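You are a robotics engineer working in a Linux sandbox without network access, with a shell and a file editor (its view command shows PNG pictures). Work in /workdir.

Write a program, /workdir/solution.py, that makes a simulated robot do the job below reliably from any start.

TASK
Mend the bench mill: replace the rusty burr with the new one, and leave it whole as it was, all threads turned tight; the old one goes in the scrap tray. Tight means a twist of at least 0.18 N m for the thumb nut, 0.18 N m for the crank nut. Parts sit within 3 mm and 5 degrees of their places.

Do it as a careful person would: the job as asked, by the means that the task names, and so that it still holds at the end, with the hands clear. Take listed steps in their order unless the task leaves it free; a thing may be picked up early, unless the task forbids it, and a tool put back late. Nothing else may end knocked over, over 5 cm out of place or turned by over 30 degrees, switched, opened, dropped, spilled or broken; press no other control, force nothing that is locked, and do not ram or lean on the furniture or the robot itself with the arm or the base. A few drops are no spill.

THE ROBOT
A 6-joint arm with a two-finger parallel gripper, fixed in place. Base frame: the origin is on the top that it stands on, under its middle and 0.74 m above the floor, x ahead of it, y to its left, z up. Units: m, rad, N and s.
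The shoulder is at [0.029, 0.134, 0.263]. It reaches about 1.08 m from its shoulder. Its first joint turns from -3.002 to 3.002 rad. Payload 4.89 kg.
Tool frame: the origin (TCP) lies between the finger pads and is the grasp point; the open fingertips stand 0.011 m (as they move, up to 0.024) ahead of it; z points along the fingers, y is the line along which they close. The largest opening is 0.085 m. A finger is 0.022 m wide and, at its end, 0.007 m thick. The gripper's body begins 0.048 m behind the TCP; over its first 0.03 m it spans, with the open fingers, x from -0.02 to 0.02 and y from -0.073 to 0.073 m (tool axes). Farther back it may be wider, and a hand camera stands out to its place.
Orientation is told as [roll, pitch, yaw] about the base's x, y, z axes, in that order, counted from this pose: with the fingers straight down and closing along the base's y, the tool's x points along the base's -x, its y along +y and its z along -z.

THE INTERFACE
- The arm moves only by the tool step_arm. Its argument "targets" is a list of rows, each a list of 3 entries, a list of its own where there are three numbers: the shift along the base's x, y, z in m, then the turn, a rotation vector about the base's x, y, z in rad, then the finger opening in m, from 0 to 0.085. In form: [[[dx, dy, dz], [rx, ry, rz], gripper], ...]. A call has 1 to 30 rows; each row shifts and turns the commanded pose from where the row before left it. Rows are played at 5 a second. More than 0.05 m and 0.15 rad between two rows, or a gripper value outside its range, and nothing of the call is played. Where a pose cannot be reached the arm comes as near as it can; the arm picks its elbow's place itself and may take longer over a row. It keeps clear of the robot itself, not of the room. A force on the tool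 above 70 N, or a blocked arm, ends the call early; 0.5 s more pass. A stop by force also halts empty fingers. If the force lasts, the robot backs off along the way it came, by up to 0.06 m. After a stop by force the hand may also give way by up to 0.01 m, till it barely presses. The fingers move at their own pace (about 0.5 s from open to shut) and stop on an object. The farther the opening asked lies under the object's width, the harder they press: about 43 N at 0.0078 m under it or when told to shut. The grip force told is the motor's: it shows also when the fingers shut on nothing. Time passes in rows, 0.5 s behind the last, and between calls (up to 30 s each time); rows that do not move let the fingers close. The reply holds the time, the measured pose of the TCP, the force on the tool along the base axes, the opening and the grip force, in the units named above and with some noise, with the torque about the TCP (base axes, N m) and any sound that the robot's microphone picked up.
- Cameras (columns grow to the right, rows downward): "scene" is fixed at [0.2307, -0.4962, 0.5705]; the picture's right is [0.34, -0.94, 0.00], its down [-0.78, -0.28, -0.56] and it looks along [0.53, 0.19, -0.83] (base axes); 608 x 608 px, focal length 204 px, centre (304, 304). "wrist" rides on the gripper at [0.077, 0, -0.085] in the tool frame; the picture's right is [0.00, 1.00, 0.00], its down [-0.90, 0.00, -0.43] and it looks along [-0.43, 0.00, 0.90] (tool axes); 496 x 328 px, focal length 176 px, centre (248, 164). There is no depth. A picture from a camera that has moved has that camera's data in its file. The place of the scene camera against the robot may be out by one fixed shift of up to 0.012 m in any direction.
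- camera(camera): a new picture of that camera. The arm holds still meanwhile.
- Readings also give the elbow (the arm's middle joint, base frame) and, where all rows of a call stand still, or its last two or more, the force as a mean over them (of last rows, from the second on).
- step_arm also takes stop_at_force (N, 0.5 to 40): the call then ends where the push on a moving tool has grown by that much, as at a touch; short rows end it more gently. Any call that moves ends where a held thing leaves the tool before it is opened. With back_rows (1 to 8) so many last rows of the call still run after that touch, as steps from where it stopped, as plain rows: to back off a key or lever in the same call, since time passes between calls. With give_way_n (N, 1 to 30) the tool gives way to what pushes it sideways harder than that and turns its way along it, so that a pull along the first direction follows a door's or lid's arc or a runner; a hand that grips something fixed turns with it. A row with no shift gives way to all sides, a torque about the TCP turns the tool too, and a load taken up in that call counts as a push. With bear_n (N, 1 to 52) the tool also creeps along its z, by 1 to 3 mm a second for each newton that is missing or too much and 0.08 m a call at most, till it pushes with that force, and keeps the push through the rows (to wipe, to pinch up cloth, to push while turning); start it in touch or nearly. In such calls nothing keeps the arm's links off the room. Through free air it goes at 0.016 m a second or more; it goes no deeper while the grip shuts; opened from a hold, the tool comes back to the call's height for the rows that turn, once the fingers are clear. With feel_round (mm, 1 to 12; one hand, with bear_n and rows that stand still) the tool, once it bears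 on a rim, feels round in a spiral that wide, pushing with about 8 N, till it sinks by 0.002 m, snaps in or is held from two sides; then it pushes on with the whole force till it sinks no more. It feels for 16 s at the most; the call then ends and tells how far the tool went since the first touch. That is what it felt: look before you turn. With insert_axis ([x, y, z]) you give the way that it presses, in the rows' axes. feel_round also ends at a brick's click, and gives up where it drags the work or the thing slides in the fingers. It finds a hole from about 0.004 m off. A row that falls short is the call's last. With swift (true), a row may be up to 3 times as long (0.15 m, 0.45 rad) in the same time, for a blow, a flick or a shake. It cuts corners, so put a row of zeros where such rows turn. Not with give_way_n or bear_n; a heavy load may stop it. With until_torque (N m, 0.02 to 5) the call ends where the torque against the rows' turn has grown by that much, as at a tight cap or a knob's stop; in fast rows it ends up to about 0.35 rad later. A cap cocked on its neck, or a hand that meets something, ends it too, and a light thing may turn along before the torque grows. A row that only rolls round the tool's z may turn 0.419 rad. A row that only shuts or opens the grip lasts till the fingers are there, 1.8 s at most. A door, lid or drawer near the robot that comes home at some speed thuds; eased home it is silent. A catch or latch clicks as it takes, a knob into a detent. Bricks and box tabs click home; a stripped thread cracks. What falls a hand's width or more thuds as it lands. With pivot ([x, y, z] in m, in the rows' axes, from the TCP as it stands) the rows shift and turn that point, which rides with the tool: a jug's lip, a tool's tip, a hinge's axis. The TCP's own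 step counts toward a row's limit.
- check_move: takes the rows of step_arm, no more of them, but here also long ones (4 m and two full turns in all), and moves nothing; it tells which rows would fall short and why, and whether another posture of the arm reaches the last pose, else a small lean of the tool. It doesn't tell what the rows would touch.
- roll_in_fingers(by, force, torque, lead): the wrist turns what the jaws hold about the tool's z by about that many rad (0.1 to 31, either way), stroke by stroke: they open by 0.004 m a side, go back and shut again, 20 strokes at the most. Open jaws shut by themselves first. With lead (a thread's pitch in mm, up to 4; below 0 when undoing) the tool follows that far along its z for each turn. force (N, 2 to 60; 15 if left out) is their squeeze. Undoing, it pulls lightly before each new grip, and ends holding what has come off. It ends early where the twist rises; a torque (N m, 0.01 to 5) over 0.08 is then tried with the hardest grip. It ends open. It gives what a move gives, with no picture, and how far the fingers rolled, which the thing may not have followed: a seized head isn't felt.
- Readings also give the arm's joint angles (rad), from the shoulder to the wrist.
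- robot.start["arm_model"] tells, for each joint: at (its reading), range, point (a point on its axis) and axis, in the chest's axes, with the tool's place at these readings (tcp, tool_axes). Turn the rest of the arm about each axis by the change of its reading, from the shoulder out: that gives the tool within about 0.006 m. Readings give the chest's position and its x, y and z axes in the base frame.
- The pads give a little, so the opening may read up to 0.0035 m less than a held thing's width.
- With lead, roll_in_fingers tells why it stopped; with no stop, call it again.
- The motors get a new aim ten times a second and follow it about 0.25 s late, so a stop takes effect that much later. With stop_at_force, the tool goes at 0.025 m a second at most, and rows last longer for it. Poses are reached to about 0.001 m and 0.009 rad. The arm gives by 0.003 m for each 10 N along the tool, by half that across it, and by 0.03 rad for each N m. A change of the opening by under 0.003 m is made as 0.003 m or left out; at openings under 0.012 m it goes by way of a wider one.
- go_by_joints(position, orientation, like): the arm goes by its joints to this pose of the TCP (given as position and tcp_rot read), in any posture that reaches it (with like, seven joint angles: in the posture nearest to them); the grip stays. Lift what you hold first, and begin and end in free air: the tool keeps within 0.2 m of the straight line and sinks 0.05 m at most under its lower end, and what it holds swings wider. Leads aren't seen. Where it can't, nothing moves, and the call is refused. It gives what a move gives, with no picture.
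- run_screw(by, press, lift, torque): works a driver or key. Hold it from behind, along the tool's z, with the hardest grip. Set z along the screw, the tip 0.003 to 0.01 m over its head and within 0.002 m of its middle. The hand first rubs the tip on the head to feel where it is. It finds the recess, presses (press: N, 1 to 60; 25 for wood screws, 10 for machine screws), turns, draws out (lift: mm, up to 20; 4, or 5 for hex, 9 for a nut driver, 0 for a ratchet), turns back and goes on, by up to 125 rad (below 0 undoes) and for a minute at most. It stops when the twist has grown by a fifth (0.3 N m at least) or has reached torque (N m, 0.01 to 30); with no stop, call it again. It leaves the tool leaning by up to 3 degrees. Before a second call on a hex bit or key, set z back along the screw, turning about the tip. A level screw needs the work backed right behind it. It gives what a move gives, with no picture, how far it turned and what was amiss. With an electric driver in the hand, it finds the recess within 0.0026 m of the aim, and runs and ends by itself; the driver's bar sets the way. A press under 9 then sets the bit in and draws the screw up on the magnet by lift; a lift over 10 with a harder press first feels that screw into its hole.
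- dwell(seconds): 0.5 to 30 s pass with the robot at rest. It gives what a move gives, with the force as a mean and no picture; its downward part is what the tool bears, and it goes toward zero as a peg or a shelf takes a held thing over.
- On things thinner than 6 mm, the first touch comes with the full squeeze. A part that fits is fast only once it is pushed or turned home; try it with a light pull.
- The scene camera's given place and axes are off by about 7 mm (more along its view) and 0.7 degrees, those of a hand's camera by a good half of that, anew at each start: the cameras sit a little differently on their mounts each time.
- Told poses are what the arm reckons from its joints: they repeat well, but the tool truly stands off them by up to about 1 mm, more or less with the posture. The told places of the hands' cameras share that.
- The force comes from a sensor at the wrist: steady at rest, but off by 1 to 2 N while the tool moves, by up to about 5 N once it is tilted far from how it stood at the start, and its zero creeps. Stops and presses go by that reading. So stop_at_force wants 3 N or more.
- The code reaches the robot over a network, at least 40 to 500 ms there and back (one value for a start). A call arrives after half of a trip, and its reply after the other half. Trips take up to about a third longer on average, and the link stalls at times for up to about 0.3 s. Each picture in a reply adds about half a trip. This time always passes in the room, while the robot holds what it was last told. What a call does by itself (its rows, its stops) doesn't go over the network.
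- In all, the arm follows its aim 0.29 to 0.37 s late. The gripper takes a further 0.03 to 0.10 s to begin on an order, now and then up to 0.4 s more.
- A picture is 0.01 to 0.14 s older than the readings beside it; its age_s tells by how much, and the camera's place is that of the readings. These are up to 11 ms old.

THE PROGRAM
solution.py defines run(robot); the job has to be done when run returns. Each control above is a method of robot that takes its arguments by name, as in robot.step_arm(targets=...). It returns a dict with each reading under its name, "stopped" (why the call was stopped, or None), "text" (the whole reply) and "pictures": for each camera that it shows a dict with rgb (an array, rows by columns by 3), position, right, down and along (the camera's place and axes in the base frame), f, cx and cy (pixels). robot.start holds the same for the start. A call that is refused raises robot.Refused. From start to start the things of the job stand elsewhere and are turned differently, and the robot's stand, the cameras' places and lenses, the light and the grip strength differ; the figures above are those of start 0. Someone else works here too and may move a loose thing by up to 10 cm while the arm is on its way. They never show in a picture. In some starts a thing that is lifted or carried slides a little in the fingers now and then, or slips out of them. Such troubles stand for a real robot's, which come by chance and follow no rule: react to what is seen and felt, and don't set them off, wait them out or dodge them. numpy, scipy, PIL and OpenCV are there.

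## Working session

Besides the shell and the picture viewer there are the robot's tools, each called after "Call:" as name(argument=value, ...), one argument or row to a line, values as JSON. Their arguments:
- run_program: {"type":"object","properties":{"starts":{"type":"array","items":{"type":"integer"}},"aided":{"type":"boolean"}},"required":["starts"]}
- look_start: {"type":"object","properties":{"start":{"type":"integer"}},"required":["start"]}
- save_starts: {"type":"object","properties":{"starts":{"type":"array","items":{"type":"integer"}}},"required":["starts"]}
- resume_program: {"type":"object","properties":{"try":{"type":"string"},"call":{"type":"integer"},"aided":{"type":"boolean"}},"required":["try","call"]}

Start 0 reads:
time_s: 0.0
position: [0.6068, 0.2651, 0.3533]
tcp_rot: [0.0, 0.0, 0.0]
contact_force: [-0.1, -0.2, -0.2]
moment: [0.03, -0.02, -0.01]
width: 0.0852
grasp_force: 0.0
joint angles: [0.229, 0.258, 0.0, 1.515, 1.773, 1.571, 0.229]
elbow: [0.1641, 0.0309, 0.6738]
chest position: [-0.0001, -0.0, 0.2631]
chest axes: [[1.0, 0.0, 0.0], [0.0, 1.0, 0.0], [0.0, 0.0, 1.0]]
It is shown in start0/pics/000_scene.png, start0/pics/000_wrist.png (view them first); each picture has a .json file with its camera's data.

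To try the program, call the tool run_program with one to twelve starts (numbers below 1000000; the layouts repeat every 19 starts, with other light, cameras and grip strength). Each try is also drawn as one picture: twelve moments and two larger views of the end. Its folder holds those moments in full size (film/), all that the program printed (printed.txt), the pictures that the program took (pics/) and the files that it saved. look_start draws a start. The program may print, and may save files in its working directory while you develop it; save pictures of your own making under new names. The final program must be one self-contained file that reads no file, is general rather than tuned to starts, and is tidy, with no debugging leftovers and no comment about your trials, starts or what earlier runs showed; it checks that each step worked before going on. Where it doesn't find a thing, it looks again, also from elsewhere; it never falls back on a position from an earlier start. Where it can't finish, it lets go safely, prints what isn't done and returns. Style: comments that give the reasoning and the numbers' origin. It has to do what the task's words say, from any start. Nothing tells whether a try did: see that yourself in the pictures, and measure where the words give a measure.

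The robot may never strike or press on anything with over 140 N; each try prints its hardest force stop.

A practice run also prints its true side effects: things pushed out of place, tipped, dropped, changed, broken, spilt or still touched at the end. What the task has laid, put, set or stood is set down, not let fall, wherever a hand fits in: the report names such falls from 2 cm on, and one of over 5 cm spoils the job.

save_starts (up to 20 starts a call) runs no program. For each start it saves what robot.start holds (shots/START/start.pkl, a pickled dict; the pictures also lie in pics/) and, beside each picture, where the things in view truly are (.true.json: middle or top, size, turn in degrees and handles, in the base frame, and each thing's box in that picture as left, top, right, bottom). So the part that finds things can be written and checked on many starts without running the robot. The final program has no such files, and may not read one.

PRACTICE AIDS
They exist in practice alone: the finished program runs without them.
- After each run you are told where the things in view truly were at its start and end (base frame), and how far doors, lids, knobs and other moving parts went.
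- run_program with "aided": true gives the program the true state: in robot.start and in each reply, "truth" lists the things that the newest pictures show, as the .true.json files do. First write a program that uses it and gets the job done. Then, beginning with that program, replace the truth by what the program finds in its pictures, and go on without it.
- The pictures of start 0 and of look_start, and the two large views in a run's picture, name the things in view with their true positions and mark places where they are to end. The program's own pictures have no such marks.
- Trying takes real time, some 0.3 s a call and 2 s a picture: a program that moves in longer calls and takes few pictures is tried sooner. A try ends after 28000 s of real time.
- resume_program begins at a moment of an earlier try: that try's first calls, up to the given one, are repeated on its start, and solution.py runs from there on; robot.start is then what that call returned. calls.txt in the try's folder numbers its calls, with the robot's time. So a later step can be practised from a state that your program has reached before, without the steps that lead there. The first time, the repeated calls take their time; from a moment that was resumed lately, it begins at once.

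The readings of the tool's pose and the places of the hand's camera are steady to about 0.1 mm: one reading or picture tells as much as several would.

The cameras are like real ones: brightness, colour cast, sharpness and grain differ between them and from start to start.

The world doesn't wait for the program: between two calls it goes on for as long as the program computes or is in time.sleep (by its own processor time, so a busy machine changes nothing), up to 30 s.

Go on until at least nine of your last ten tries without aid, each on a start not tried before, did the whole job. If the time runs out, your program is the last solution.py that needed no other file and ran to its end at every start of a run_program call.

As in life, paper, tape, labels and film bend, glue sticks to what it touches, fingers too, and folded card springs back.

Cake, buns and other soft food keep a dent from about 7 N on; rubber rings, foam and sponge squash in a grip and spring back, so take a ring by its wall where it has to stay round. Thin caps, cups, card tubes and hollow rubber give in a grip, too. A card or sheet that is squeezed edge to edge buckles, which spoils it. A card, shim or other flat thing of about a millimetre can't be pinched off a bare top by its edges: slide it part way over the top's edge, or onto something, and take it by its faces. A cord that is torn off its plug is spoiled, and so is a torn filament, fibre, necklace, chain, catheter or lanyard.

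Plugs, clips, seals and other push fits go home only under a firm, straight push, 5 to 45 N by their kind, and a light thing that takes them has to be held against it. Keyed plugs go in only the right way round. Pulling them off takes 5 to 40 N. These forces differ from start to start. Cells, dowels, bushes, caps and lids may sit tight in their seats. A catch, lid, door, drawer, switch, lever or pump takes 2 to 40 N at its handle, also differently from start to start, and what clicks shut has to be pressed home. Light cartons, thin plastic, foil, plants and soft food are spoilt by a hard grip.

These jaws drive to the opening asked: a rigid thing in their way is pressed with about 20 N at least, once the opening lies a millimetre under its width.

```bash
cd /workdir; ls -laR . | head -50; cat start0/pics/*.json; nproc; python3 --version; pip list 2>/dev/null
```

```text
.:
total 16
drwxr-xr-x  4 agent agent 4096 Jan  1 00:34 .
drwxr-xr-x 22 root  root  4096 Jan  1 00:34 ..
drwxr-xr-x  2 agent agent 4096 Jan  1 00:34 pics
drwxr-xr-x  3 agent agent 4096 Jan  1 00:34 start0

./pics:
total 8
drwxr-xr-x 2 agent agent 4096 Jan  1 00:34 .
drwxr-xr-x 4 agent agent 4096 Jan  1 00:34 ..

./start0:
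total 12
drwxr-xr-x 3 agent agent 4096 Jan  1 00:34 .
drwxr-xr-x 4 agent agent 4096 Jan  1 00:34 ..
drwxr-xr-x 2 agent agent 4096 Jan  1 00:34 pics

./start0/pics:
total 756
drwxr-xr-x 2 agent agent   4096 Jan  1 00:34 .
drwxr-xr-x 3 agent agent   4096 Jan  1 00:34 ..
-rw-r--r-- 1 agent agent    197 Jan  1  1970 000_scene.json
-rw-r--r-- 1 agent agent 544402 Jan  1  1970 000_scene.png
-rw-r--r-- 1 agent agent    192 Jan  1  1970 000_wrist.json
-rw-r--r-- 1 agent agent 209936 Jan  1  1970 000_wrist.png
{"position": [0.2307, -0.4962, 0.5705], "right": [0.3352, -0.9421, 0.0], "down": [-0.7789, -0.2771, -0.5626], "along": [0.53, 0.1886, -0.8267], "f": 203.8, "cx": 304.0, "cy": 304.0, "age_s": 0.096}{"position": [0.5301, 0.264, 0.4383], "right": [-0.0015, 1.0, 0.0006], "down": [0.9023, 0.0011, 0.431], "along": [0.431, 0.0012, -0.9023], "f": 175.5, "cx": 248.0, "cy": 164.0, "age_s": 0.046}2
Python 3.13.15
```

View /workdir/start0/pics/000_scene.png

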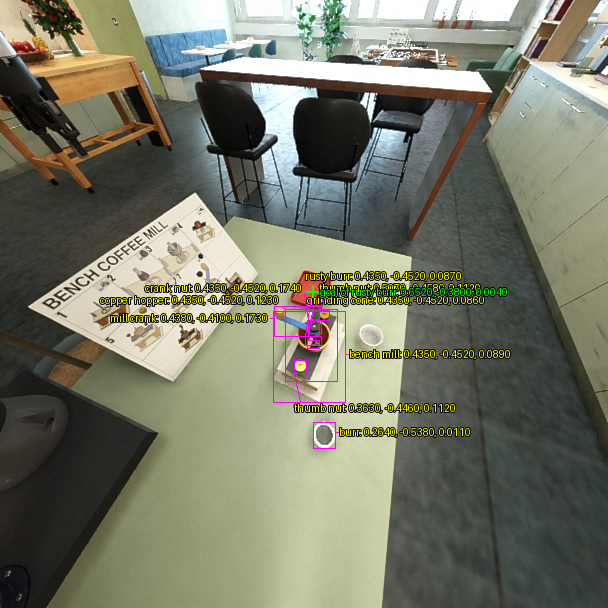

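View /workdir/start0/pics/000_wrist.png

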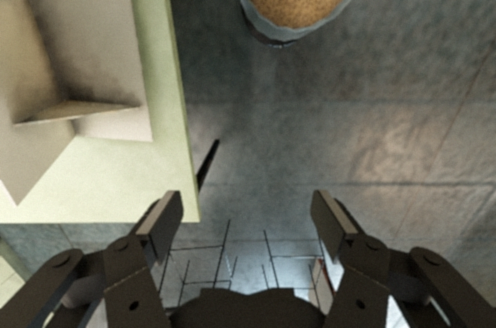

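Call:
save_starts(
  starts=[0,1,2,3,4,5,6,7,8,9,10,11,12,13,14,15,16,17,18],
)

```text
shots/0: start.pkl, pics/000_scene.true.json, pics/000_wrist.true.json
shots/1: start.pkl, pics/000_scene.true.json, pics/000_wrist.true.json
shots/2: start.pkl, pics/000_scene.true.json, pics/000_wrist.true.json
shots/3: start.pkl, pics/000_scene.true.json, pics/000_wrist.true.json
shots/4: start.pkl, pics/000_scene.true.json, pics/000_wrist.true.json
shots/5: start.pkl, pics/000_scene.true.json, pics/000_wrist.true.json
shots/6: start.pkl, pics/000_scene.true.json, pics/000_wrist.true.json
shots/7: start.pkl, pics/000_scene.true.json, pics/000_wrist.true.json
shots/8: start.pkl, pics/000_scene.true.json, pics/000_wrist.true.json
shots/9: start.pkl, pics/000_scene.true.json, pics/000_wrist.true.json
shots/10: start.pkl, pics/000_scene.true.json, pics/000_wrist.true.json
shots/11: start.pkl, pics/000_scene.true.json, pics/000_wrist.true.json
shots/12: start.pkl, pics/000_scene.true.json, pics/000_wrist.true.json
shots/13: start.pkl, pics/000_scene.true.json, pics/000_wrist.true.json
shots/14: start.pkl, pics/000_scene.true.json, pics/000_wrist.true.json
shots/15: start.pkl, pics/000_scene.true.json, pics/000_wrist.true.json
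shots/16: start.pkl, pics/000_scene.true.json, pics/000_wrist.true.json
shots/17: start.pkl, pics/000_scene.true.json, pics/000_wrist.true.json
shots/18: start.pkl, pics/000_scene.true.json, pics/000_wrist.true.json
```

```bash
cd /workdir; ls -R . | head -60; python3 -c "
import numpy, scipy, cv2, PIL; print(numpy.__version__, scipy.__version__, cv2.__version__, PIL.__version__)
try:
    import matplotlib; print('mpl')
except Exception as e: print(e)
"; free -g
```

```text
.:
pics
shots
start0

./pics:

./shots:
0
1
10
11
12
13
14
15
16
17
18
2
3
4
5
6
7
8
9

./shots/0:
pics
start.pkl

./shots/0/pics:
000_scene.json
000_scene.png
000_scene.true.json
000_wrist.json
000_wrist.png
000_wrist.true.json

./shots/1:
pics
start.pkl

./shots/1/pics:
000_scene.json
000_scene.png
000_scene.true.json
000_wrist.json
000_wrist.png
000_wrist.true.json

./shots/10:
pics
start.pkl

./shots/10/pics:
000_scene.json
000_scene.png
000_scene.true.json
2.3.5 1.16.1 4.12.0 12.3.0
No module named 'matplotlib'
               total        used        free      shared  buff/cache   available
Mem:               3           0           3           0           0           3
Swap:              0           0           0
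```

```bash
cd /workdir; cat shots/0/pics/000_scene.true.json; echo; cat shots/0/pics/000_wrist.true.json; python3 -c "
import pickle
d=pickle.load(open('shots/0/start.pkl','rb'))
for k,v in d.items():
    if k=='pictures':
        for c,p in v.items(): print(c,{a:(b if a!='rgb' else b.shape) for a,b in p.items()})
    else: print(k,repr(v))
"
python3 -c "
from PIL import Image
im=Image.open('shots/0/pics/000_scene.png')
im.crop((10,180,280,400)).resize((1350,1100),Image.LANCZOS).save('/tmp/a.png')
im.crop((250,250,410,470)).resize((960,1320),Image.LANCZOS).save('/tmp/b.png')
"
```

```text
{"time_s": 0.0, "things": [{"name": "bench mill", "centre": [0.435, -0.452, 0.089], "size": [0.208, 0.132, 0.178], "yaw": -5.0, "tilt": 0, "foot_top_z": [0.0, 0.178], "box": [273, 311, 345, 402]}, {"name": "grinding cone", "centre": [0.435, -0.452, 0.086], "size": [0.03, 0.03, 0.02], "yaw": -5.0, "tilt": 0, "foot_top_z": [0.076, 0.096], "box": [307, 340, 319, 348]}, {"name": "burr", "centre": [0.264, -0.538, 0.011], "size": [0.05, 0.05, 0.022], "yaw": 171.0, "tilt": 0, "foot_top_z": [0.0, 0.022], "box": [313, 422, 335, 448]}, {"name": "copper hopper", "centre": [0.435, -0.452, 0.123], "size": [0.176, 0.076, 0.05], "yaw": -5.0, "tilt": 0, "foot_top_z": [0.098, 0.148], "box": [285, 309, 337, 381]}, {"name": "mill crank", "centre": [0.438, -0.41, 0.173], "size": [0.107, 0.024, 0.037], "yaw": 85.0, "tilt": 0, "foot_top_z": [0.154, 0.191], "box": [274, 306, 319, 336]}, {"name": "thumb nut", "centre": [0.363, -0.446, 0.112], "size": [0.026, 0.026, 0.016], "yaw": -5.0, "tilt": 0, "foot_top_z": [0.104, 0.12], "box": [294, 360, 306, 373]}, {"name": "thumb nut", "centre": [0.507, -0.458, 0.112], "size": [0.026, 0.026, 0.016], "yaw": -5.0, "tilt": 0, "foot_top_z": [0.104, 0.12], "box": [319, 310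, 329, 320]}, {"name": "crank nut", "centre": [0.435, -0.452, 0.174], "size": [0.026, 0.026, 0.016], "yaw": -5.0, "tilt": 0, "foot_top_z": [0.166, 0.182], "box": [308, 320, 321, 333]}, {"name": "rusty burr", "centre": [0.435, -0.452, 0.087], "size": [0.05, 0.05, 0.022], "yaw": -5.0, "tilt": 0, "foot_top_z": [0.076, 0.098], "box": [305, 336, 321, 345]}, {"name": "burr scrap", "top": [0.652, -0.38, 0.004], "size": [0.134, 0.104], "yaw": 0.0}]}
{"time_s": 0.0, "things": [{"name": "bench mill", "centre": [0.435, -0.452, 0.089], "size": [0.208, 0.132, 0.178], "yaw": -5.0, "tilt": 0, "foot_top_z": [0.0, 0.178]}, {"name": "grinding cone", "centre": [0.435, -0.452, 0.086], "size": [0.03, 0.03, 0.02], "yaw": -5.0, "tilt": 0, "foot_top_z": [0.076, 0.096]}, {"name": "burr", "centre": [0.264, -0.538, 0.011], "size": [0.05, 0.05, 0.022], "yaw": 171.0, "tilt": 0, "foot_top_z": [0.0, 0.022]}, {"name": "copper hopper", "centre": [0.435, -0.452, 0.123], "size": [0.176, 0.076, 0.05], "yaw": -5.0, "tilt": 0, "foot_top_z": [0.098, 0.148]}, {"name": "mill crank", "centre": [0.438, -0.41, 0.173], "size": [0.107, 0.024, 0.037], "yaw": 85.0, "tilt": 0, "foot_top_z": [0.154, 0.191]}, {"name": "thumb nut", "centre": [0.363, -0.446, 0.112], "size": [0.026, 0.026, 0.016], "yaw": -5.0, "tilt": 0, "foot_top_z": [0.104, 0.12]}, {"name": "thumb nut", "centre": [0.507, -0.458, 0.112], "size": [0.026, 0.026, 0.016], "yaw": -5.0, "tilt": 0, "foot_top_z": [0.104, 0.12]}, {"name": "crank nut", "centre": [0.435, -0.452, 0.174], "size": [0.026, 0.026, 0.016], "yaw": -5.0, "tilt": 0, "foot_top_z": [0.166, 0.182]}, {"name": "rusty burr", "centre": [0.435, -0.452, 0.087], "size": [0.05, 0.05, 0.022], "yaw": -5.0, "tilt": 0, "foot_top_z": [0.076, 0.098]}, {"name": "burr scrap", "top": [0.652, -0.38, 0.004], "size":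 [0.134, 0.104], "yaw": 0.0}]}stopped None
text 'time_s: 0.0\nposition: [0.6068, 0.2651, 0.3533]\ntcp_rot: [0.0, 0.0, 0.0]\ncontact_force: [-0.1, -0.2, -0.2]\nmoment: [0.03, -0.02, -0.01]\nwidth: 0.0852\ngrasp_force: 0.0\njoint angles: [0.229, 0.258, 0.0, 1.515, 1.773, 1.571, 0.229]\nelbow: [0.1641, 0.0309, 0.6738]\nchest position: [-0.0001, -0.0, 0.2631]\nchest axes: [[1.0, 0.0, 0.0], [0.0, 1.0, 0.0], [0.0, 0.0, 1.0]]'
time_s 0.0
position [0.6068, 0.2651, 0.3533]
tcp_rot [0.0, 0.0, 0.0]
contact_force [-0.1, -0.2, -0.2]
moment [0.03, -0.02, -0.01]
width 0.0852
grasp_force 0.0
joint angles [0.229, 0.258, 0.0, 1.515, 1.773, 1.571, 0.229]
elbow [0.1641, 0.0309, 0.6738]
chest position [-0.0001, -0.0, 0.2631]
chest axes [[1.0, 0.0, 0.0], [0.0, 1.0, 0.0], [0.0, 0.0, 1.0]]
scene {'position': array([ 0.2307, -0.4962,  0.5705]), 'right': array([ 0.3352, -0.9421,  0.    ]), 'down': array([-0.7789, -0.2771, -0.5626]), 'along': array([ 0.53  ,  0.1886, -0.8267]), 'f': 203.8, 'cx': 304.0, 'cy': 304.0, 'age_s': 0.096, 'rgb': (608, 608, 3)}
wrist {'position': array([0.5301, 0.264 , 0.4383]), 'right': array([-1.5e-03,  1.0e+00,  6.0e-04]), 'down': array([0.9023, 0.0011, 0.431 ]), 'along': array([ 0.431 ,  0.0012, -0.9023]), 'f': 175.5, 'cx': 248.0, 'cy': 164.0, 'age_s': 0.046, 'rgb': (328, 496, 3)}
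arm_model {'at': [0.22864, 0.25796, 0.0, 1.5146, 1.77291, 1.57027, 0.22846], 'range': [[-2.96706, 2.96706], [-1.65806, 1.95477], [0.0, 0.0], [0.03491, 2.86234], [-1.15192, 4.76475], [-2.96706, 2.96706], [-3.05433, 3.05433]], 'point': [[0.06, 0.0, 0.0], [0.0287, 0.1344, 0.0], [0.0287, 0.1344, 0.0], [0.164, 0.0314, 0.411], [0.5381, 0.1185, 0.3324], [0.5093, 0.2421, 0.3324], [0.6067, 0.2649, 0.2324]], 'axis': [[0.0, 0.0, 1.0], [-0.2267, 0.974, 0.0], [0.0, 0.0, 0.0], [-0.2267, 0.974, 0.0], [0.2267, -0.974, 0.0], [-0.974, -0.2267, -0.0002], [0.0001, 0.0006, -1.0]], 'slides': [False, False, False, False, False, False, False], 'tcp': [0.6067, 0.265, 0.0903], 'tool_axes': [[-1.0, -0.0002, -0.0001], [-0.0002, 1.0, 0.0006], [0.0001, 0.0006, -1.0]]}
```

View /tmp/a.png

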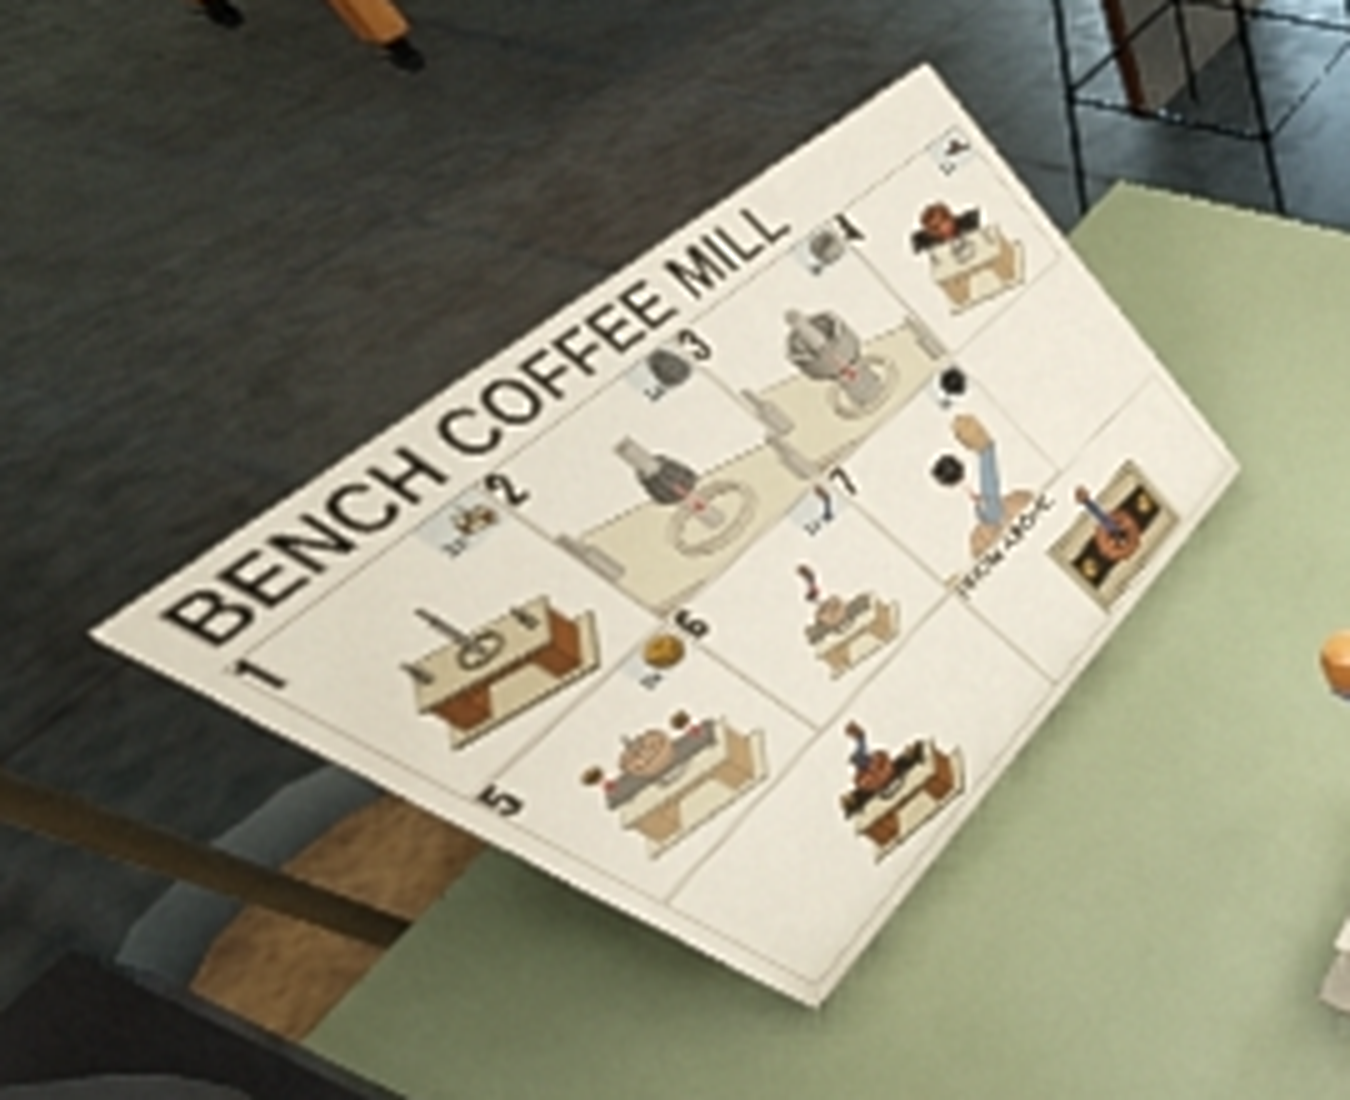

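View /tmp/b.png

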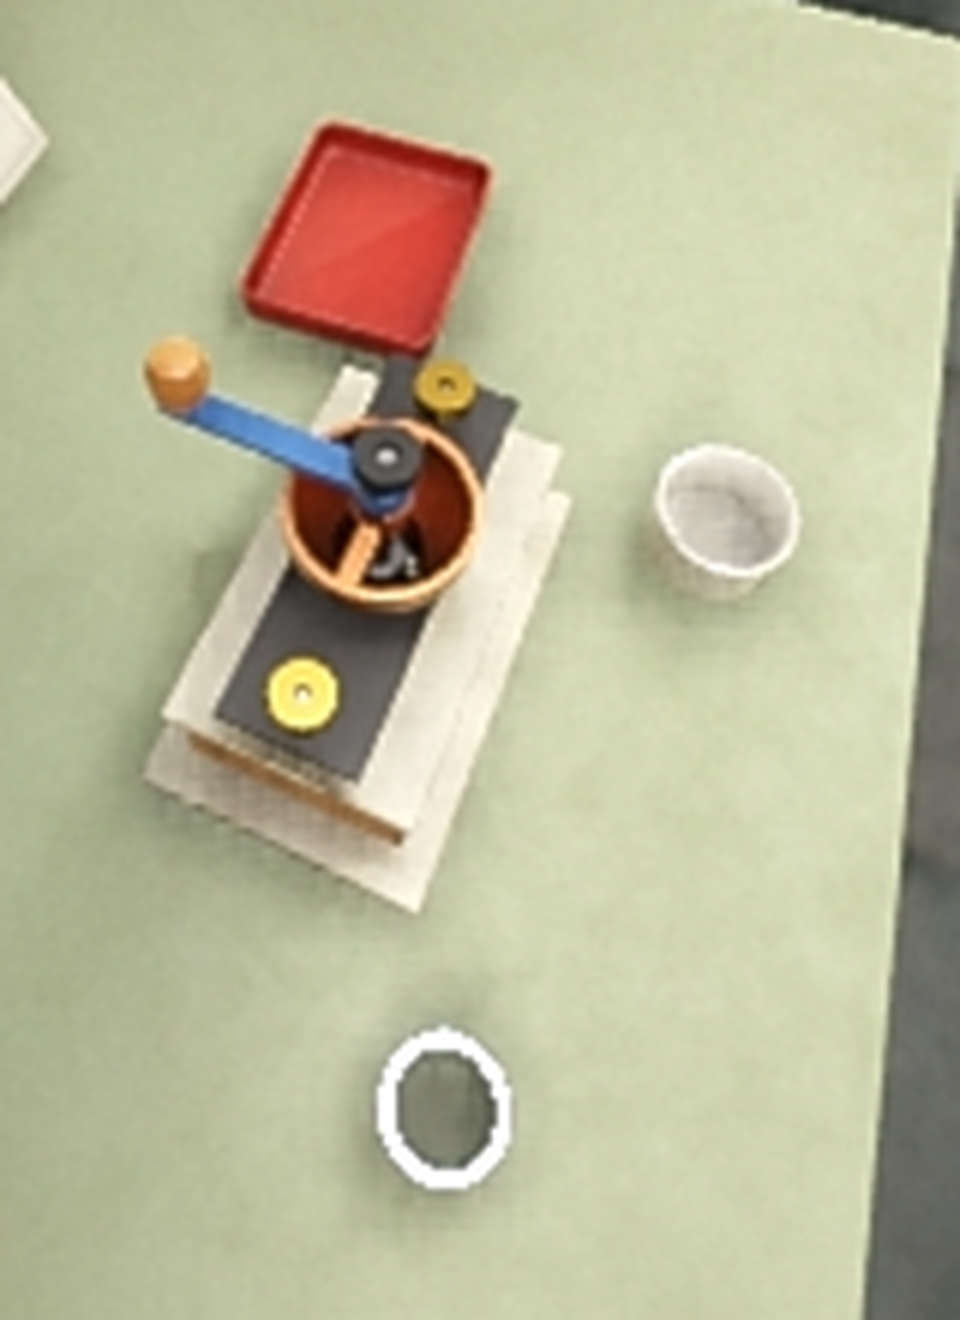

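```bash
cd /workdir; python3 -c "
from PIL import Image, ImageDraw
import json,pickle
for g in range(4):
    W=Image.new('RGB',(608*3,608*2))
    for k in range(6):
        s=g*6+k
        if s>18: break
        im=Image.open(f'shots/{s}/pics/000_scene.png').convert('RGB'); ImageDraw.Draw(im).text((5,5),str(s),fill='yellow')
        W.paste(im,(608*(k%3),608*(k//3)))
    W.save(f'/tmp/g{g}.png')
for s in range(19):
    t=json.load(open(f'shots/{s}/pics/000_scene.true.json'))
    d=pickle.load(open(f'shots/{s}/start.pkl','rb'))
    p=d['pictures']['scene']
    print(s,d['position'],d['tcp_rot'],d['joint angles'],d['chest position'],'cam',p['position'],p['along'],p['f'],p['rgb'].shape, d['pictures']['wrist']['f'],d['pictures']['wrist']['rgb'].shape)
    for o in t['things']:
        print('    ',o['name'],o.get('centre',o.get('top')),o['size'],o['yaw'],o.get('foot_top_z'))
"
```

```text
0 [0.6068, 0.2651, 0.3533] [0.0, 0.0, 0.0] [0.229, 0.258, 0.0, 1.515, 1.773, 1.571, 0.229] [-0.0001, -0.0, 0.2631] cam [ 0.2307 -0.4962  0.5705] [ 0.53    0.1886 -0.8267] 203.8 (608, 608, 3) 175.5 (328, 496, 3)
     bench mill [0.435, -0.452, 0.089] [0.208, 0.132, 0.178] -5.0 [0.0, 0.178]
     grinding cone [0.435, -0.452, 0.086] [0.03, 0.03, 0.02] -5.0 [0.076, 0.096]
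     burr [0.264, -0.538, 0.011] [0.05, 0.05, 0.022] 171.0 [0.0, 0.022]
     copper hopper [0.435, -0.452, 0.123] [0.176, 0.076, 0.05] -5.0 [0.098, 0.148]
     mill crank [0.438, -0.41, 0.173] [0.107, 0.024, 0.037] 85.0 [0.154, 0.191]
     thumb nut [0.363, -0.446, 0.112] [0.026, 0.026, 0.016] -5.0 [0.104, 0.12]
     thumb nut [0.507, -0.458, 0.112] [0.026, 0.026, 0.016] -5.0 [0.104, 0.12]
     crank nut [0.435, -0.452, 0.174] [0.026, 0.026, 0.016] -5.0 [0.166, 0.182]
     rusty burr [0.435, -0.452, 0.087] [0.05, 0.05, 0.022] -5.0 [0.076, 0.098]
     burr scrap [0.652, -0.38, 0.004] [0.134, 0.104] 0.0 None
1 [0.4583, -0.2818, 0.3596] [0.002, 0.002, 0.0] [-0.894, -0.031, 0.0, 1.822, 1.791, 1.571, -0.894] [0.0, -0.0, 0.263] cam [ 0.2323 -0.6423  0.5731] [ 0.6098  0.3798 -0.6956] 278.1 (608, 608, 3) 175.5 (328, 496, 3)
     bench mill [0.501, -0.326, 0.089] [0.208, 0.132, 0.178] -10.0 [0.0, 0.178]
     grinding cone [0.501, -0.326, 0.086] [0.03, 0.03, 0.02] -10.0 [0.076, 0.096]
     burr [0.271, -0.344, 0.011] [0.05, 0.05, 0.022] 89.0 [0.0, 0.022]
     copper hopper [0.501, -0.326, 0.123] [0.176, 0.076, 0.05] -10.0 [0.098, 0.148]
     mill crank [0.508, -0.284, 0.173] [0.107, 0.024, 0.037] 80.0 [0.154, 0.191]
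     thumb nut [0.43, -0.314, 0.112] [0.026, 0.026, 0.016] -10.0 [0.104, 0.12]
     thumb nut [0.572, -0.338, 0.112] [0.026, 0.026, 0.016] -10.0 [0.104, 0.12]
     crank nut [0.501, -0.326, 0.174] [0.026, 0.026, 0.016] -10.0 [0.166, 0.182]
     rusty burr [0.501, -0.326, 0.087] [0.05, 0.05, 0.022] -10.0 [0.076, 0.098]
     burr scrap [0.702, -0.33, 0.004] [0.134, 0.104] 0.0 None
     leaflet [0.64, -0.006, 0.133] [0.42, 0.193, 0.265] -2.0 [0.0, 0.265]
     scrap tray [0.702, -0.33, 0.013] [0.14, 0.11, 0.025] 0.0 [0.0, 0.025]
2 [0.2351, -0.4433, 0.412] [-0.002, -0.004, 0.0] [-1.482, -0.08, 0.0, 1.735, 1.656, 1.567, -1.482] [0.0, -0.0, 0.2631] cam [ 0.3959 -0.6353  0.5739] [-0.2038  0.726  -0.6568] 246.8 (608, 608, 3) 175.5 (328, 496, 3)
     bench mill [0.419, -0.402, 0.089] [0.208, 0.132, 0.178] -3.0 [0.0, 0.178]
     grinding cone [0.419, -0.402, 0.086] [0.03, 0.03, 0.02] -3.0 [0.076, 0.096]
     burr [0.261, -0.229, 0.011] [0.05, 0.05, 0.022] -52.0 [0.0, 0.022]
     copper hopper [0.419, -0.402, 0.123] [0.176, 0.076, 0.05] -3.0 [0.098, 0.148]
     mill crank [0.422, -0.359, 0.173] [0.107, 0.024, 0.037] 87.0 [0.154, 0.191]
     thumb nut [0.348, -0.398, 0.112] [0.026, 0.026, 0.016] -3.0 [0.104, 0.12]
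     thumb nut [0.491, -0.406, 0.112] [0.026, 0.026, 0.016] -3.0 [0.104, 0.12]
     crank nut [0.419, -0.402, 0.174] [0.026, 0.026, 0.016] -3.0 [0.166, 0.182]
     rusty burr [0.419, -0.402, 0.087] [0.05, 0.05, 0.022] -3.0 [0.076, 0.098]
     burr scrap [0.631, -0.239, 0.004] [0.134, 0.104] 76.0 None
3 [0.634, 0.0705, 0.3579] [0.0, 0.002, 0.0] [-0.112, 0.188, 0.0, 1.588, 1.775, 1.571, -0.112] [-0.0002, -0.0, 0.263] cam [ 0.4102 -0.6412  0.7323] [ 0.5098  0.4391 -0.7398] 287.5 (608, 608, 3) 175.5 (328, 496, 3)
     bench mill [0.543, -0.387, 0.089] [0.208, 0.132, 0.178] -12.0 [0.0, 0.178]
     grinding cone [0.543, -0.387, 0.086] [0.03, 0.03, 0.02] -12.0 [0.076, 0.096]
     burr [0.568, -0.227, 0.011] [0.05, 0.05, 0.022] 78.0 [0.0, 0.022]
     copper hopper [0.543, -0.387, 0.123] [0.176, 0.076, 0.05] -12.0 [0.098, 0.148]
     mill crank [0.552, -0.345, 0.173] [0.107, 0.024, 0.037] 78.0 [0.154, 0.191]
     thumb nut [0.473, -0.372, 0.112] [0.026, 0.026, 0.016] -12.0 [0.104, 0.12]
     thumb nut [0.614, -0.402, 0.112] [0.026, 0.026, 0.016] -12.0 [0.104, 0.12]
     crank nut [0.543, -0.387, 0.174] [0.026, 0.026, 0.016] -12.0 [0.166, 0.182]
     rusty burr [0.543, -0.387, 0.087] [0.05, 0.05, 0.022] -12.0 [0.076, 0.098]
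     burr scrap [0.752, -0.33, 0.004] [0.134, 0.104] 0.0 None
     leaflet [0.637, -0.046, 0.133] [0.42, 0.193, 0.265] 11.0 [0.0, 0.265]
4 [0.3669, -0.5072, 0.4116] [0.0, 0.0, 0.0] [-1.255, 0.204, 0.0, 1.431, 1.635, 1.571, -1.255] [-0.0, 0.0, 0.2631] cam [ 0.0639 -0.4993  0.5726] [ 0.6885  0.0349 -0.7244] 228.1 (608, 608, 3) 175.5 (328, 496, 3)
     bench mill [0.468, -0.367, 0.089] [0.208, 0.132, 0.178] 29.0 [0.0, 0.178]
     burr [0.159, -0.434, 0.011] [0.05, 0.05, 0.022] -31.0 [0.0, 0.022]
     copper hopper [0.468, -0.367, 0.123] [0.176, 0.076, 0.05] 29.0 [0.098, 0.148]
     mill crank [0.447, -0.33, 0.173] [0.107, 0.024, 0.037] 119.0 [0.154, 0.191]
     thumb nut [0.405, -0.402, 0.112] [0.026, 0.026, 0.016] 29.0 [0.104, 0.12]
     thumb nut [0.531, -0.332, 0.112] [0.026, 0.026, 0.016] 29.0 [0.104, 0.12]
     crank nut [0.468, -0.367, 0.174] [0.026, 0.026, 0.016] 29.0 [0.166, 0.182]
     rusty burr [0.468, -0.367, 0.087] [0.05, 0.05, 0.022] 29.0 [0.076, 0.098]
     burr scrap [0.702, -0.38, 0.004] [0.134, 0.104] 0.0 None
5 [0.445, 0.0203, 0.3315] [0.0, 0.0, 0.0] [-0.302, -0.281, 0.0, 2.105, 1.824, 1.571, -0.302] [0.0001, 0.0001, 0.2629] cam [ 0.3981 -0.4902  0.7296] [-0.0915  0.4851 -0.8697] 259.3 (608, 608, 3) 175.5 (328, 496, 3)
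     bench mill [0.481, -0.373, 0.089] [0.208, 0.132, 0.178] 24.0 [0.0, 0.178]
     grinding cone [0.481, -0.373, 0.086] [0.03, 0.03, 0.02] 24.0 [0.076, 0.096]
     burr [0.175, -0.312, 0.011] [0.05, 0.05, 0.022] -39.0 [0.0, 0.022]
     copper hopper [0.481, -0.373, 0.123] [0.176, 0.076, 0.05] 24.0 [0.098, 0.148]
     mill crank [0.464, -0.334, 0.173] [0.107, 0.024, 0.037] 114.0 [0.154, 0.191]
     thumb nut [0.415, -0.402, 0.112] [0.026, 0.026, 0.016] 24.0 [0.104, 0.12]
     thumb nut [0.547, -0.344, 0.112] [0.026, 0.026, 0.016] 24.0 [0.104, 0.12]
     crank nut [0.481, -0.373, 0.174] [0.026, 0.026, 0.016] 24.0 [0.166, 0.182]
     rusty burr [0.481, -0.373, 0.087] [0.05, 0.05, 0.022] 24.0 [0.076, 0.098]
     burr scrap [0.702, -0.38, 0.004] [0.134, 0.104] 0.0 None
     leaflet [0.645, -0.078, 0.133] [0.42, 0.193, 0.265] 17.0 [0.0, 0.265]
6 [0.4737, -0.3091, 0.3911] [0.0, 0.0, 0.0] [-0.904, 0.024, 0.0, 1.686, 1.71, 1.571, -0.904] [-0.0, -0.0, 0.263] cam [ 0.0607 -0.6475  0.7302] [ 0.5299  0.1258 -0.8387] 228.5 (608, 608, 3) 175.5 (328, 496, 3)
     bench mill [0.498, -0.336, 0.089] [0.208, 0.132, 0.178] -24.0 [0.0, 0.178]
     grinding cone [0.498, -0.336, 0.086] [0.03, 0.03, 0.02] -24.0 [0.076, 0.096]
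     burr [0.371, -0.507, 0.011] [0.05, 0.05, 0.022] -25.0 [0.0, 0.022]
     copper hopper [0.498, -0.336, 0.123] [0.176, 0.076, 0.05] -24.0 [0.098, 0.148]
     mill crank [0.515, -0.297, 0.172] [0.107, 0.024, 0.037] 66.0 [0.154, 0.191]
     thumb nut [0.432, -0.307, 0.112] [0.026, 0.026, 0.016] -24.0 [0.104, 0.12]
     thumb nut [0.564, -0.365, 0.112] [0.026, 0.026, 0.016] -24.0 [0.104, 0.12]
     crank nut [0.498, -0.336, 0.174] [0.026, 0.026, 0.016] -24.0 [0.166, 0.182]
     rusty burr [0.498, -0.336, 0.087] [0.05, 0.05, 0.022] -24.0 [0.076, 0.098]
     burr scrap [0.752, -0.33, 0.004] [0.134, 0.104] 0.0 None
7 [0.431, -0.1008, 0.4158] [0.0, 0.0, 0.0] [-0.621, -0.314, 0.0, 1.908, 1.593, 1.571, -0.621] [-0.0001, 0.0001, 0.263] cam [ 0.3995 -0.6368  0.7318] [-0.0244  0.6532 -0.7568] 249.0 (608, 608, 3) 175.5 (328, 496, 3)
     bench mill [0.436, -0.41, 0.089] [0.208, 0.132, 0.178] 5.0 [0.0, 0.178]
     grinding cone [0.436, -0.41, 0.086] [0.03, 0.03, 0.02] 5.0 [0.076, 0.096]
     burr [0.178, -0.312, 0.011] [0.05, 0.05, 0.022] -38.0 [0.0, 0.022]
     copper hopper [0.436, -0.41, 0.123] [0.176, 0.076, 0.05] 5.0 [0.098, 0.148]
     mill crank [0.432, -0.368, 0.173] [0.107, 0.024, 0.037] 95.0 [0.154, 0.191]
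     thumb nut [0.365, -0.417, 0.112] [0.026, 0.026, 0.016] 5.0 [0.104, 0.12]
     thumb nut [0.508, -0.404, 0.112] [0.026, 0.026, 0.016] 5.0 [0.104, 0.12]
     crank nut [0.436, -0.41, 0.174] [0.026, 0.026, 0.016] 5.0 [0.166, 0.182]
     rusty burr [0.436, -0.41, 0.087] [0.05, 0.05, 0.022] 5.0 [0.076, 0.098]
     burr scrap [0.652, -0.38, 0.004] [0.134, 0.104] 0.0 None
     leaflet [0.43, -0.104, 0.133] [0.42, 0.193, 0.265] 14.0 [0.0, 0.265]
8 [0.6147, 0.0465, 0.3534] [0.0, 0.0, 0.0] [-0.159, 0.138, 0.0, 1.662, 1.799, 1.571, -0.161] [-0.0, 0.0, 0.2629] cam [ 0.4067 -0.4918  0.73  ] [ 0.3317  0.4035 -0.8527] 241.9 (608, 608, 3) 175.5 (328, 496, 3)
     bench mill [0.426, -0.368, 0.089] [0.208, 0.132, 0.178] 45.0 [0.0, 0.178]
     grinding cone [0.426, -0.367, 0.086] [0.03, 0.03, 0.02] 45.0 [0.076, 0.096]
     burr [0.228, -0.217, 0.011] [0.05, 0.05, 0.022] 166.0 [0.0, 0.022]
     copper hopper [0.426, -0.367, 0.123] [0.176, 0.076, 0.05] 45.0 [0.098, 0.148]
     mill crank [0.396, -0.338, 0.172] [0.107, 0.024, 0.037] 135.0 [0.154, 0.191]
     thumb nut [0.375, -0.419, 0.112] [0.026, 0.026, 0.016] 45.0 [0.104, 0.12]
     thumb nut [0.477, -0.316, 0.112] [0.026, 0.026, 0.016] 45.0 [0.104, 0.12]
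     crank nut [0.426, -0.368, 0.174] [0.026, 0.026, 0.016] 45.0 [0.166, 0.182]
     burr scrap [0.652, -0.33, 0.004] [0.134, 0.104] 0.0 None
     leaflet [0.444, 0.002, 0.133] [0.42, 0.193, 0.265] 3.0 [0.0, 0.265]
9 [0.1771, -0.5003, 0.4285] [0.0, 0.0, 0.0] [-1.604, 0.01, 0.0, 1.606, 1.616, 1.571, -1.604] [-0.0001, 0.0001, 0.263] cam [ 0.3969 -0.6444  0.728 ] [-0.1523  0.2802 -0.9478] 272.8 (608, 608, 3) 175.5 (328, 496, 3)
     bench mill [0.352, -0.348, 0.089] [0.208, 0.132, 0.178] -15.0 [0.0, 0.178]
     grinding cone [0.352, -0.348, 0.086] [0.03, 0.03, 0.02] -15.0 [0.076, 0.096]
     burr [0.523, -0.284, 0.011] [0.05, 0.05, 0.022] 46.0 [0.0, 0.022]
     copper hopper [0.352, -0.348, 0.123] [0.176, 0.076, 0.05] -15.0 [0.098, 0.148]
     mill crank [0.363, -0.307, 0.172] [0.107, 0.024, 0.037] 75.0 [0.154, 0.191]
     thumb nut [0.283, -0.329, 0.112] [0.026, 0.026, 0.016] -15.0 [0.104, 0.12]
     thumb nut [0.421, -0.367, 0.112] [0.026, 0.026, 0.016] -15.0 [0.104, 0.12]
     crank nut [0.352, -0.348, 0.174] [0.026, 0.026, 0.016] -15.0 [0.166, 0.182]
     rusty burr [0.352, -0.348, 0.087] [0.05, 0.05, 0.022] -15.0 [0.076, 0.098]
     burr scrap [0.652, -0.33, 0.004] [0.134, 0.104] 0.0 None
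10 [0.5897, -0.083, 0.3543] [-0.002, 0.0, 0.0] [-0.407, 0.087, 0.0, 1.716, 1.803, 1.573, -0.408] [-0.0001, -0.0002, 0.2631] cam [ 0.0603 -0.491   0.5723] [ 0.51    0.4457 -0.7357] 223.5 (608, 608, 3) 175.5 (328, 496, 3)
     bench mill [0.427, -0.364, 0.089] [0.208, 0.132, 0.178] -25.0 [0.0, 0.178]
     burr [0.212, -0.544, 0.011] [0.05, 0.05, 0.022] -171.0 [0.0, 0.022]
     copper hopper [0.427, -0.364, 0.123] [0.176, 0.076, 0.05] -25.0 [0.098, 0.148]
     mill crank [0.445, -0.325, 0.172] [0.107, 0.024, 0.037] 65.0 [0.154, 0.191]
     thumb nut [0.362, -0.334, 0.112] [0.026, 0.026, 0.016] -25.0 [0.104, 0.12]
     thumb nut [0.493, -0.394, 0.112] [0.026, 0.026, 0.016] -25.0 [0.104, 0.12]
     crank nut [0.427, -0.364, 0.174] [0.026, 0.026, 0.016] -25.0 [0.166, 0.182]
     rusty burr [0.427, -0.364, 0.087] [0.05, 0.05, 0.022] -25.0 [0.076, 0.098]
     burr scrap [0.652, -0.38, 0.004] [0.134, 0.104] 0.0 None
     leaflet [0.499, -0.085, 0.133] [0.42, 0.193, 0.265] 8.0 [0.0, 0.265]
11 [0.2447, -0.4488, 0.3335] [0.0, 0.002, -0.002] [-1.459, -0.021, 0.0, 1.883, 1.862, 1.573, -1.459] [-0.0001, 0.0, 0.2628] cam [ 0.4024 -0.6385  0.7308] [ 0.1176  0.5738 -0.8105] 257.5 (608, 608, 3) 175.5 (328, 496, 3)
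     bench mill [0.468, -0.348, 0.089] [0.208, 0.132, 0.178] 13.0 [0.0, 0.178]
     grinding cone [0.468, -0.348, 0.086] [0.03, 0.03, 0.02] 13.0 [0.076, 0.096]
     burr [0.268, -0.341, 0.011] [0.05, 0.05, 0.022] 102.0 [0.0, 0.022]
     copper hopper [0.468, -0.348, 0.123] [0.176, 0.076, 0.05] 13.0 [0.098, 0.148]
     mill crank [0.459, -0.307, 0.173] [0.107, 0.024, 0.037] 103.0 [0.154, 0.191]
     thumb nut [0.398, -0.365, 0.112] [0.026, 0.026, 0.016] 13.0 [0.104, 0.12]
     thumb nut [0.538, -0.331, 0.112] [0.026, 0.026, 0.016] 13.0 [0.104, 0.12]
     crank nut [0.468, -0.348, 0.174] [0.026, 0.026, 0.016] 13.0 [0.166, 0.182]
     rusty burr [0.468, -0.348, 0.087] [0.05, 0.05, 0.022] 13.0 [0.076, 0.098]
     burr scrap [0.702, -0.38, 0.004] [0.134, 0.104] 0.0 None
12 [0.4595, 0.058, 0.3755] [0.0, 0.0, 0.0] [-0.194, -0.255, 0.0, 1.97, 1.717, 1.571, -0.194] [0.0001, 0.0001, 0.2629] cam [ 0.061  -0.6398  0.7338] [ 0.5465  0.5077 -0.666 ] 240.9 (608, 608, 3) 175.5 (328, 496, 3)
     bench mill [0.491, -0.35, 0.089] [0.208, 0.132, 0.178] -46.0 [0.0, 0.178]
     burr [0.258, -0.474, 0.011] [0.05, 0.05, 0.022] -59.0 [0.0, 0.022]
     copper hopper [0.491, -0.35, 0.123] [0.176, 0.076, 0.05] -46.0 [0.098, 0.148]
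     mill crank [0.522, -0.32, 0.173] [0.107, 0.024, 0.037] 44.0 [0.154, 0.191]
     thumb nut [0.441, -0.298, 0.112] [0.026, 0.026, 0.016] -46.0 [0.104, 0.12]
     thumb nut [0.541, -0.402, 0.112] [0.026, 0.026, 0.016] -46.0 [0.104, 0.12]
     crank nut [0.491, -0.35, 0.174] [0.026, 0.026, 0.016] -46.0 [0.166, 0.182]
     rusty burr [0.491, -0.35, 0.087] [0.05, 0.05, 0.022] -46.0 [0.076, 0.098]
     burr scrap [0.752, -0.33, 0.004] [0.134, 0.104] 0.0 None
     leaflet [0.615, -0.059, 0.133] [0.42, 0.193, 0.265] 2.0 [0.0, 0.265]
13 [0.5299, 0.048, 0.3475] [0.0, 0.0, 0.0] [-0.185, -0.063, 0.0, 1.885, 1.822, 1.571, -0.185] [-0.0, -0.0, 0.263] cam [ 0.4057 -0.639   0.7313] [ 0.2805  0.5492 -0.7872] 264.6 (608, 608, 3) 175.5 (328, 496, 3)
     bench mill [0.423, -0.287, 0.089] [0.208, 0.132, 0.178] -2.0 [0.0, 0.178]
     grinding cone [0.423, -0.287, 0.086] [0.03, 0.03, 0.02] -2.0 [0.076, 0.096]
     burr [0.307, -0.491, 0.011] [0.05, 0.05, 0.022] -45.0 [0.0, 0.022]
     copper hopper [0.423, -0.287, 0.123] [0.176, 0.076, 0.05] -2.0 [0.098, 0.148]
     mill crank [0.424, -0.245, 0.173] [0.107, 0.024, 0.037] 88.0 [0.154, 0.191]
     thumb nut [0.351, -0.285, 0.112] [0.026, 0.026, 0.016] -2.0 [0.104, 0.12]
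     thumb nut [0.495, -0.289, 0.112] [0.026, 0.026, 0.016] -2.0 [0.104, 0.12]
     crank nut [0.423, -0.287, 0.174] [0.026, 0.026, 0.016] -2.0 [0.166, 0.182]
     rusty burr [0.423, -0.287, 0.087] [0.05, 0.05, 0.022] -2.0 [0.076, 0.098]
     burr scrap [0.652, -0.33, 0.004] [0.134, 0.104] 0.0 None
     leaflet [0.635, -0.029, 0.133] [0.42, 0.193, 0.265] 11.0 [0.0, 0.265]
14 [0.4686, 0.0277, 0.3317] [0.002, -0.002, 0.0] [-0.267, -0.216, 0.0, 2.058, 1.843, 1.569, -0.267] [0.0, 0.0002, 0.2631] cam [ 0.061  -0.6396  0.5739] [ 0.5461  0.5166 -0.6595] 231.2 (608, 608, 3) 175.5 (328, 496, 3)
     bench mill [0.505, -0.275, 0.089] [0.208, 0.132, 0.178] -4.0 [0.0, 0.178]
     burr [0.418, -0.522, 0.011] [0.05, 0.05, 0.022] -90.0 [0.0, 0.022]
     copper hopper [0.505, -0.275, 0.123] [0.176, 0.076, 0.05] -4.0 [0.098, 0.148]
     mill crank [0.508, -0.233, 0.173] [0.107, 0.024, 0.037] 86.0 [0.154, 0.191]
     thumb nut [0.433, -0.271, 0.112] [0.026, 0.026, 0.016] -4.0 [0.104, 0.12]
     thumb nut [0.577, -0.28, 0.112] [0.026, 0.026, 0.016] -4.0 [0.104, 0.12]
     crank nut [0.505, -0.275, 0.174] [0.026, 0.026, 0.016] -4.0 [0.166, 0.182]
     rusty burr [0.505, -0.275, 0.087] [0.05, 0.05, 0.022] -4.0 [0.076, 0.098]
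     burr scrap [0.752, -0.33, 0.004] [0.134, 0.104] 0.0 None
     leaflet [0.654, -0.013, 0.133] [0.42, 0.193, 0.265] -12.0 [0.0, 0.265]
15 [0.3485, -0.3996, 0.3973] [0.0, 0.0, 0.0] [-1.222, -0.035, 0.0, 1.73, 1.695, 1.571, -1.222] [0.0002, 0.0002, 0.263] cam [ 0.2211 -0.6343  0.5744] [ 0.0575  0.7755 -0.6287] 226.7 (608, 608, 3) 175.5 (328, 496, 3)
     bench mill [0.321, -0.345, 0.089] [0.208, 0.132, 0.178] 22.0 [0.0, 0.178]
     grinding cone [0.321, -0.345, 0.086] [0.03, 0.03, 0.02] 22.0 [0.076, 0.096]
     burr [0.102, -0.339, 0.011] [0.05, 0.05, 0.022] 72.0 [0.0, 0.022]
     copper hopper [0.321, -0.345, 0.123] [0.176, 0.076, 0.05] 22.0 [0.098, 0.148]
     mill crank [0.305, -0.306, 0.173] [0.107, 0.024, 0.037] 112.0 [0.154, 0.191]
     thumb nut [0.255, -0.373, 0.112] [0.026, 0.026, 0.016] 22.0 [0.104, 0.12]
     thumb nut [0.388, -0.318, 0.112] [0.026, 0.026, 0.016] 22.0 [0.104, 0.12]
     crank nut [0.321, -0.345, 0.174] [0.026, 0.026, 0.016] 22.0 [0.166, 0.182]
     rusty burr [0.321, -0.345, 0.087] [0.05, 0.05, 0.022] 22.0 [0.076, 0.098]
     burr scrap [0.602, -0.33, 0.004] [0.134, 0.104] 0.0 None
     white grounds cup [0.487, -0.545, 0.019] [0.066, 0.063, 0.038] -14.0 [0.0, 0.038]
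16 [0.2697, -0.458, 0.3965] [0.0, 0.0, 0.0] [-1.41, -0.007, 0.0, 1.703, 1.696, 1.571, -1.41] [-0.0002, -0.0002, 0.2632] cam [0.4038 0.4835 0.5761] [ 0.1851 -0.8176 -0.5452] 227.3 (608, 608, 3) 175.5 (328, 496, 3)
     bench mill [0.462, -0.275, 0.089] [0.208, 0.132, 0.178] -13.0 [0.0, 0.178]
     burr [0.26, -0.313, 0.011] [0.05, 0.05, 0.022] -108.0 [0.0, 0.022]
     copper hopper [0.462, -0.275, 0.123] [0.176, 0.076, 0.05] -13.0 [0.098, 0.148]
     mill crank [0.472, -0.233, 0.173] [0.107, 0.024, 0.037] 77.0 [0.154, 0.191]
     thumb nut [0.392, -0.258, 0.112] [0.026, 0.026, 0.016] -13.0 [0.104, 0.12]
     thumb nut [0.532, -0.292, 0.112] [0.026, 0.026, 0.016] -13.0 [0.104, 0.12]
     crank nut [0.462, -0.275, 0.174] [0.026, 0.026, 0.016] -13.0 [0.166, 0.182]
     rusty burr [0.462, -0.275, 0.087] [0.05, 0.05, 0.022] -13.0 [0.076, 0.098]
     burr scrap [0.752, -0.33, 0.004] [0.134, 0.104] 0.0 None
17 [0.3858, -0.2825, 0.4299] [-0.002, 0.0, 0.002] [-1.03, -0.194, 0.0, 1.785, 1.593, 1.573, -1.031] [0.0, 0.0, 0.2631] cam [ 0.0646 -0.6432  0.5749] [ 0.7237  0.3341 -0.6039] 268.7 (608, 608, 3) 175.5 (328, 496, 3)
     bench mill [0.41, -0.4, 0.089] [0.208, 0.132, 0.178] -33.0 [0.0, 0.178]
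     grinding cone [0.41, -0.4, 0.086] [0.03, 0.03, 0.02] -33.0 [0.076, 0.096]
     burr [0.205, -0.38, 0.011] [0.05, 0.05, 0.022] 43.0 [0.0, 0.022]
     copper hopper [0.41, -0.4, 0.123] [0.176, 0.076, 0.05] -33.0 [0.098, 0.148]
     mill crank [0.433, -0.365, 0.173] [0.107, 0.024, 0.037] 57.0 [0.154, 0.191]
     thumb nut [0.35, -0.361, 0.112] [0.026, 0.026, 0.016] -33.0 [0.104, 0.12]
     thumb nut [0.471, -0.439, 0.112] [0.026, 0.026, 0.016] -33.0 [0.104, 0.12]
     crank nut [0.41, -0.4, 0.174] [0.026, 0.026, 0.016] -33.0 [0.166, 0.182]
     rusty burr [0.41, -0.4, 0.087] [0.05, 0.05, 0.022] -33.0 [0.076, 0.098]
     burr scrap [0.652, -0.38, 0.004] [0.134, 0.104] 0.0 None
     leaflet [0.52, -0.094, 0.133] [0.42, 0.193, 0.265] 20.0 [0.0, 0.265]
18 [0.4293, -0.3475, 0.3278] [0.0, 0.0, 0.0] [-1.023, 0.037, 0.0, 1.84, 1.874, 1.571, -1.023] [-0.0001, -0.0001, 0.263] cam [ 0.4036 -0.6436  0.7283] [ 0.1744  0.3162 -0.9325] 229.9 (608, 608, 3) 175.5 (328, 496, 3)
     bench mill [0.532, -0.411, 0.089] [0.208, 0.132, 0.178] 16.0 [0.0, 0.178]
     grinding cone [0.532, -0.411, 0.086] [0.03, 0.03, 0.02] 16.0 [0.076, 0.096]
     burr [0.261, -0.354, 0.011] [0.05, 0.05, 0.022] 57.0 [0.0, 0.022]
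     copper hopper [0.532, -0.411, 0.123] [0.176, 0.076, 0.05] 16.0 [0.098, 0.148]
     mill crank [0.52, -0.37, 0.173] [0.107, 0.024, 0.037] 106.0 [0.154, 0.191]
     thumb nut [0.463, -0.431, 0.112] [0.026, 0.026, 0.016] 16.0 [0.104, 0.12]
     thumb nut [0.601, -0.392, 0.112] [0.026, 0.026, 0.016] 16.0 [0.104, 0.12]
     crank nut [0.532, -0.411, 0.174] [0.026, 0.026, 0.016] 16.0 [0.166, 0.182]
     rusty burr [0.532, -0.411, 0.087] [0.05, 0.05, 0.022] 16.0 [0.076, 0.098]
     burr scrap [0.752, -0.38, 0.004] [0.134, 0.104] 0.0 None
     white grounds cup [0.637, -0.595, 0.019] [0.066, 0.063, 0.038] -14.0 [0.0, 0.038]
```

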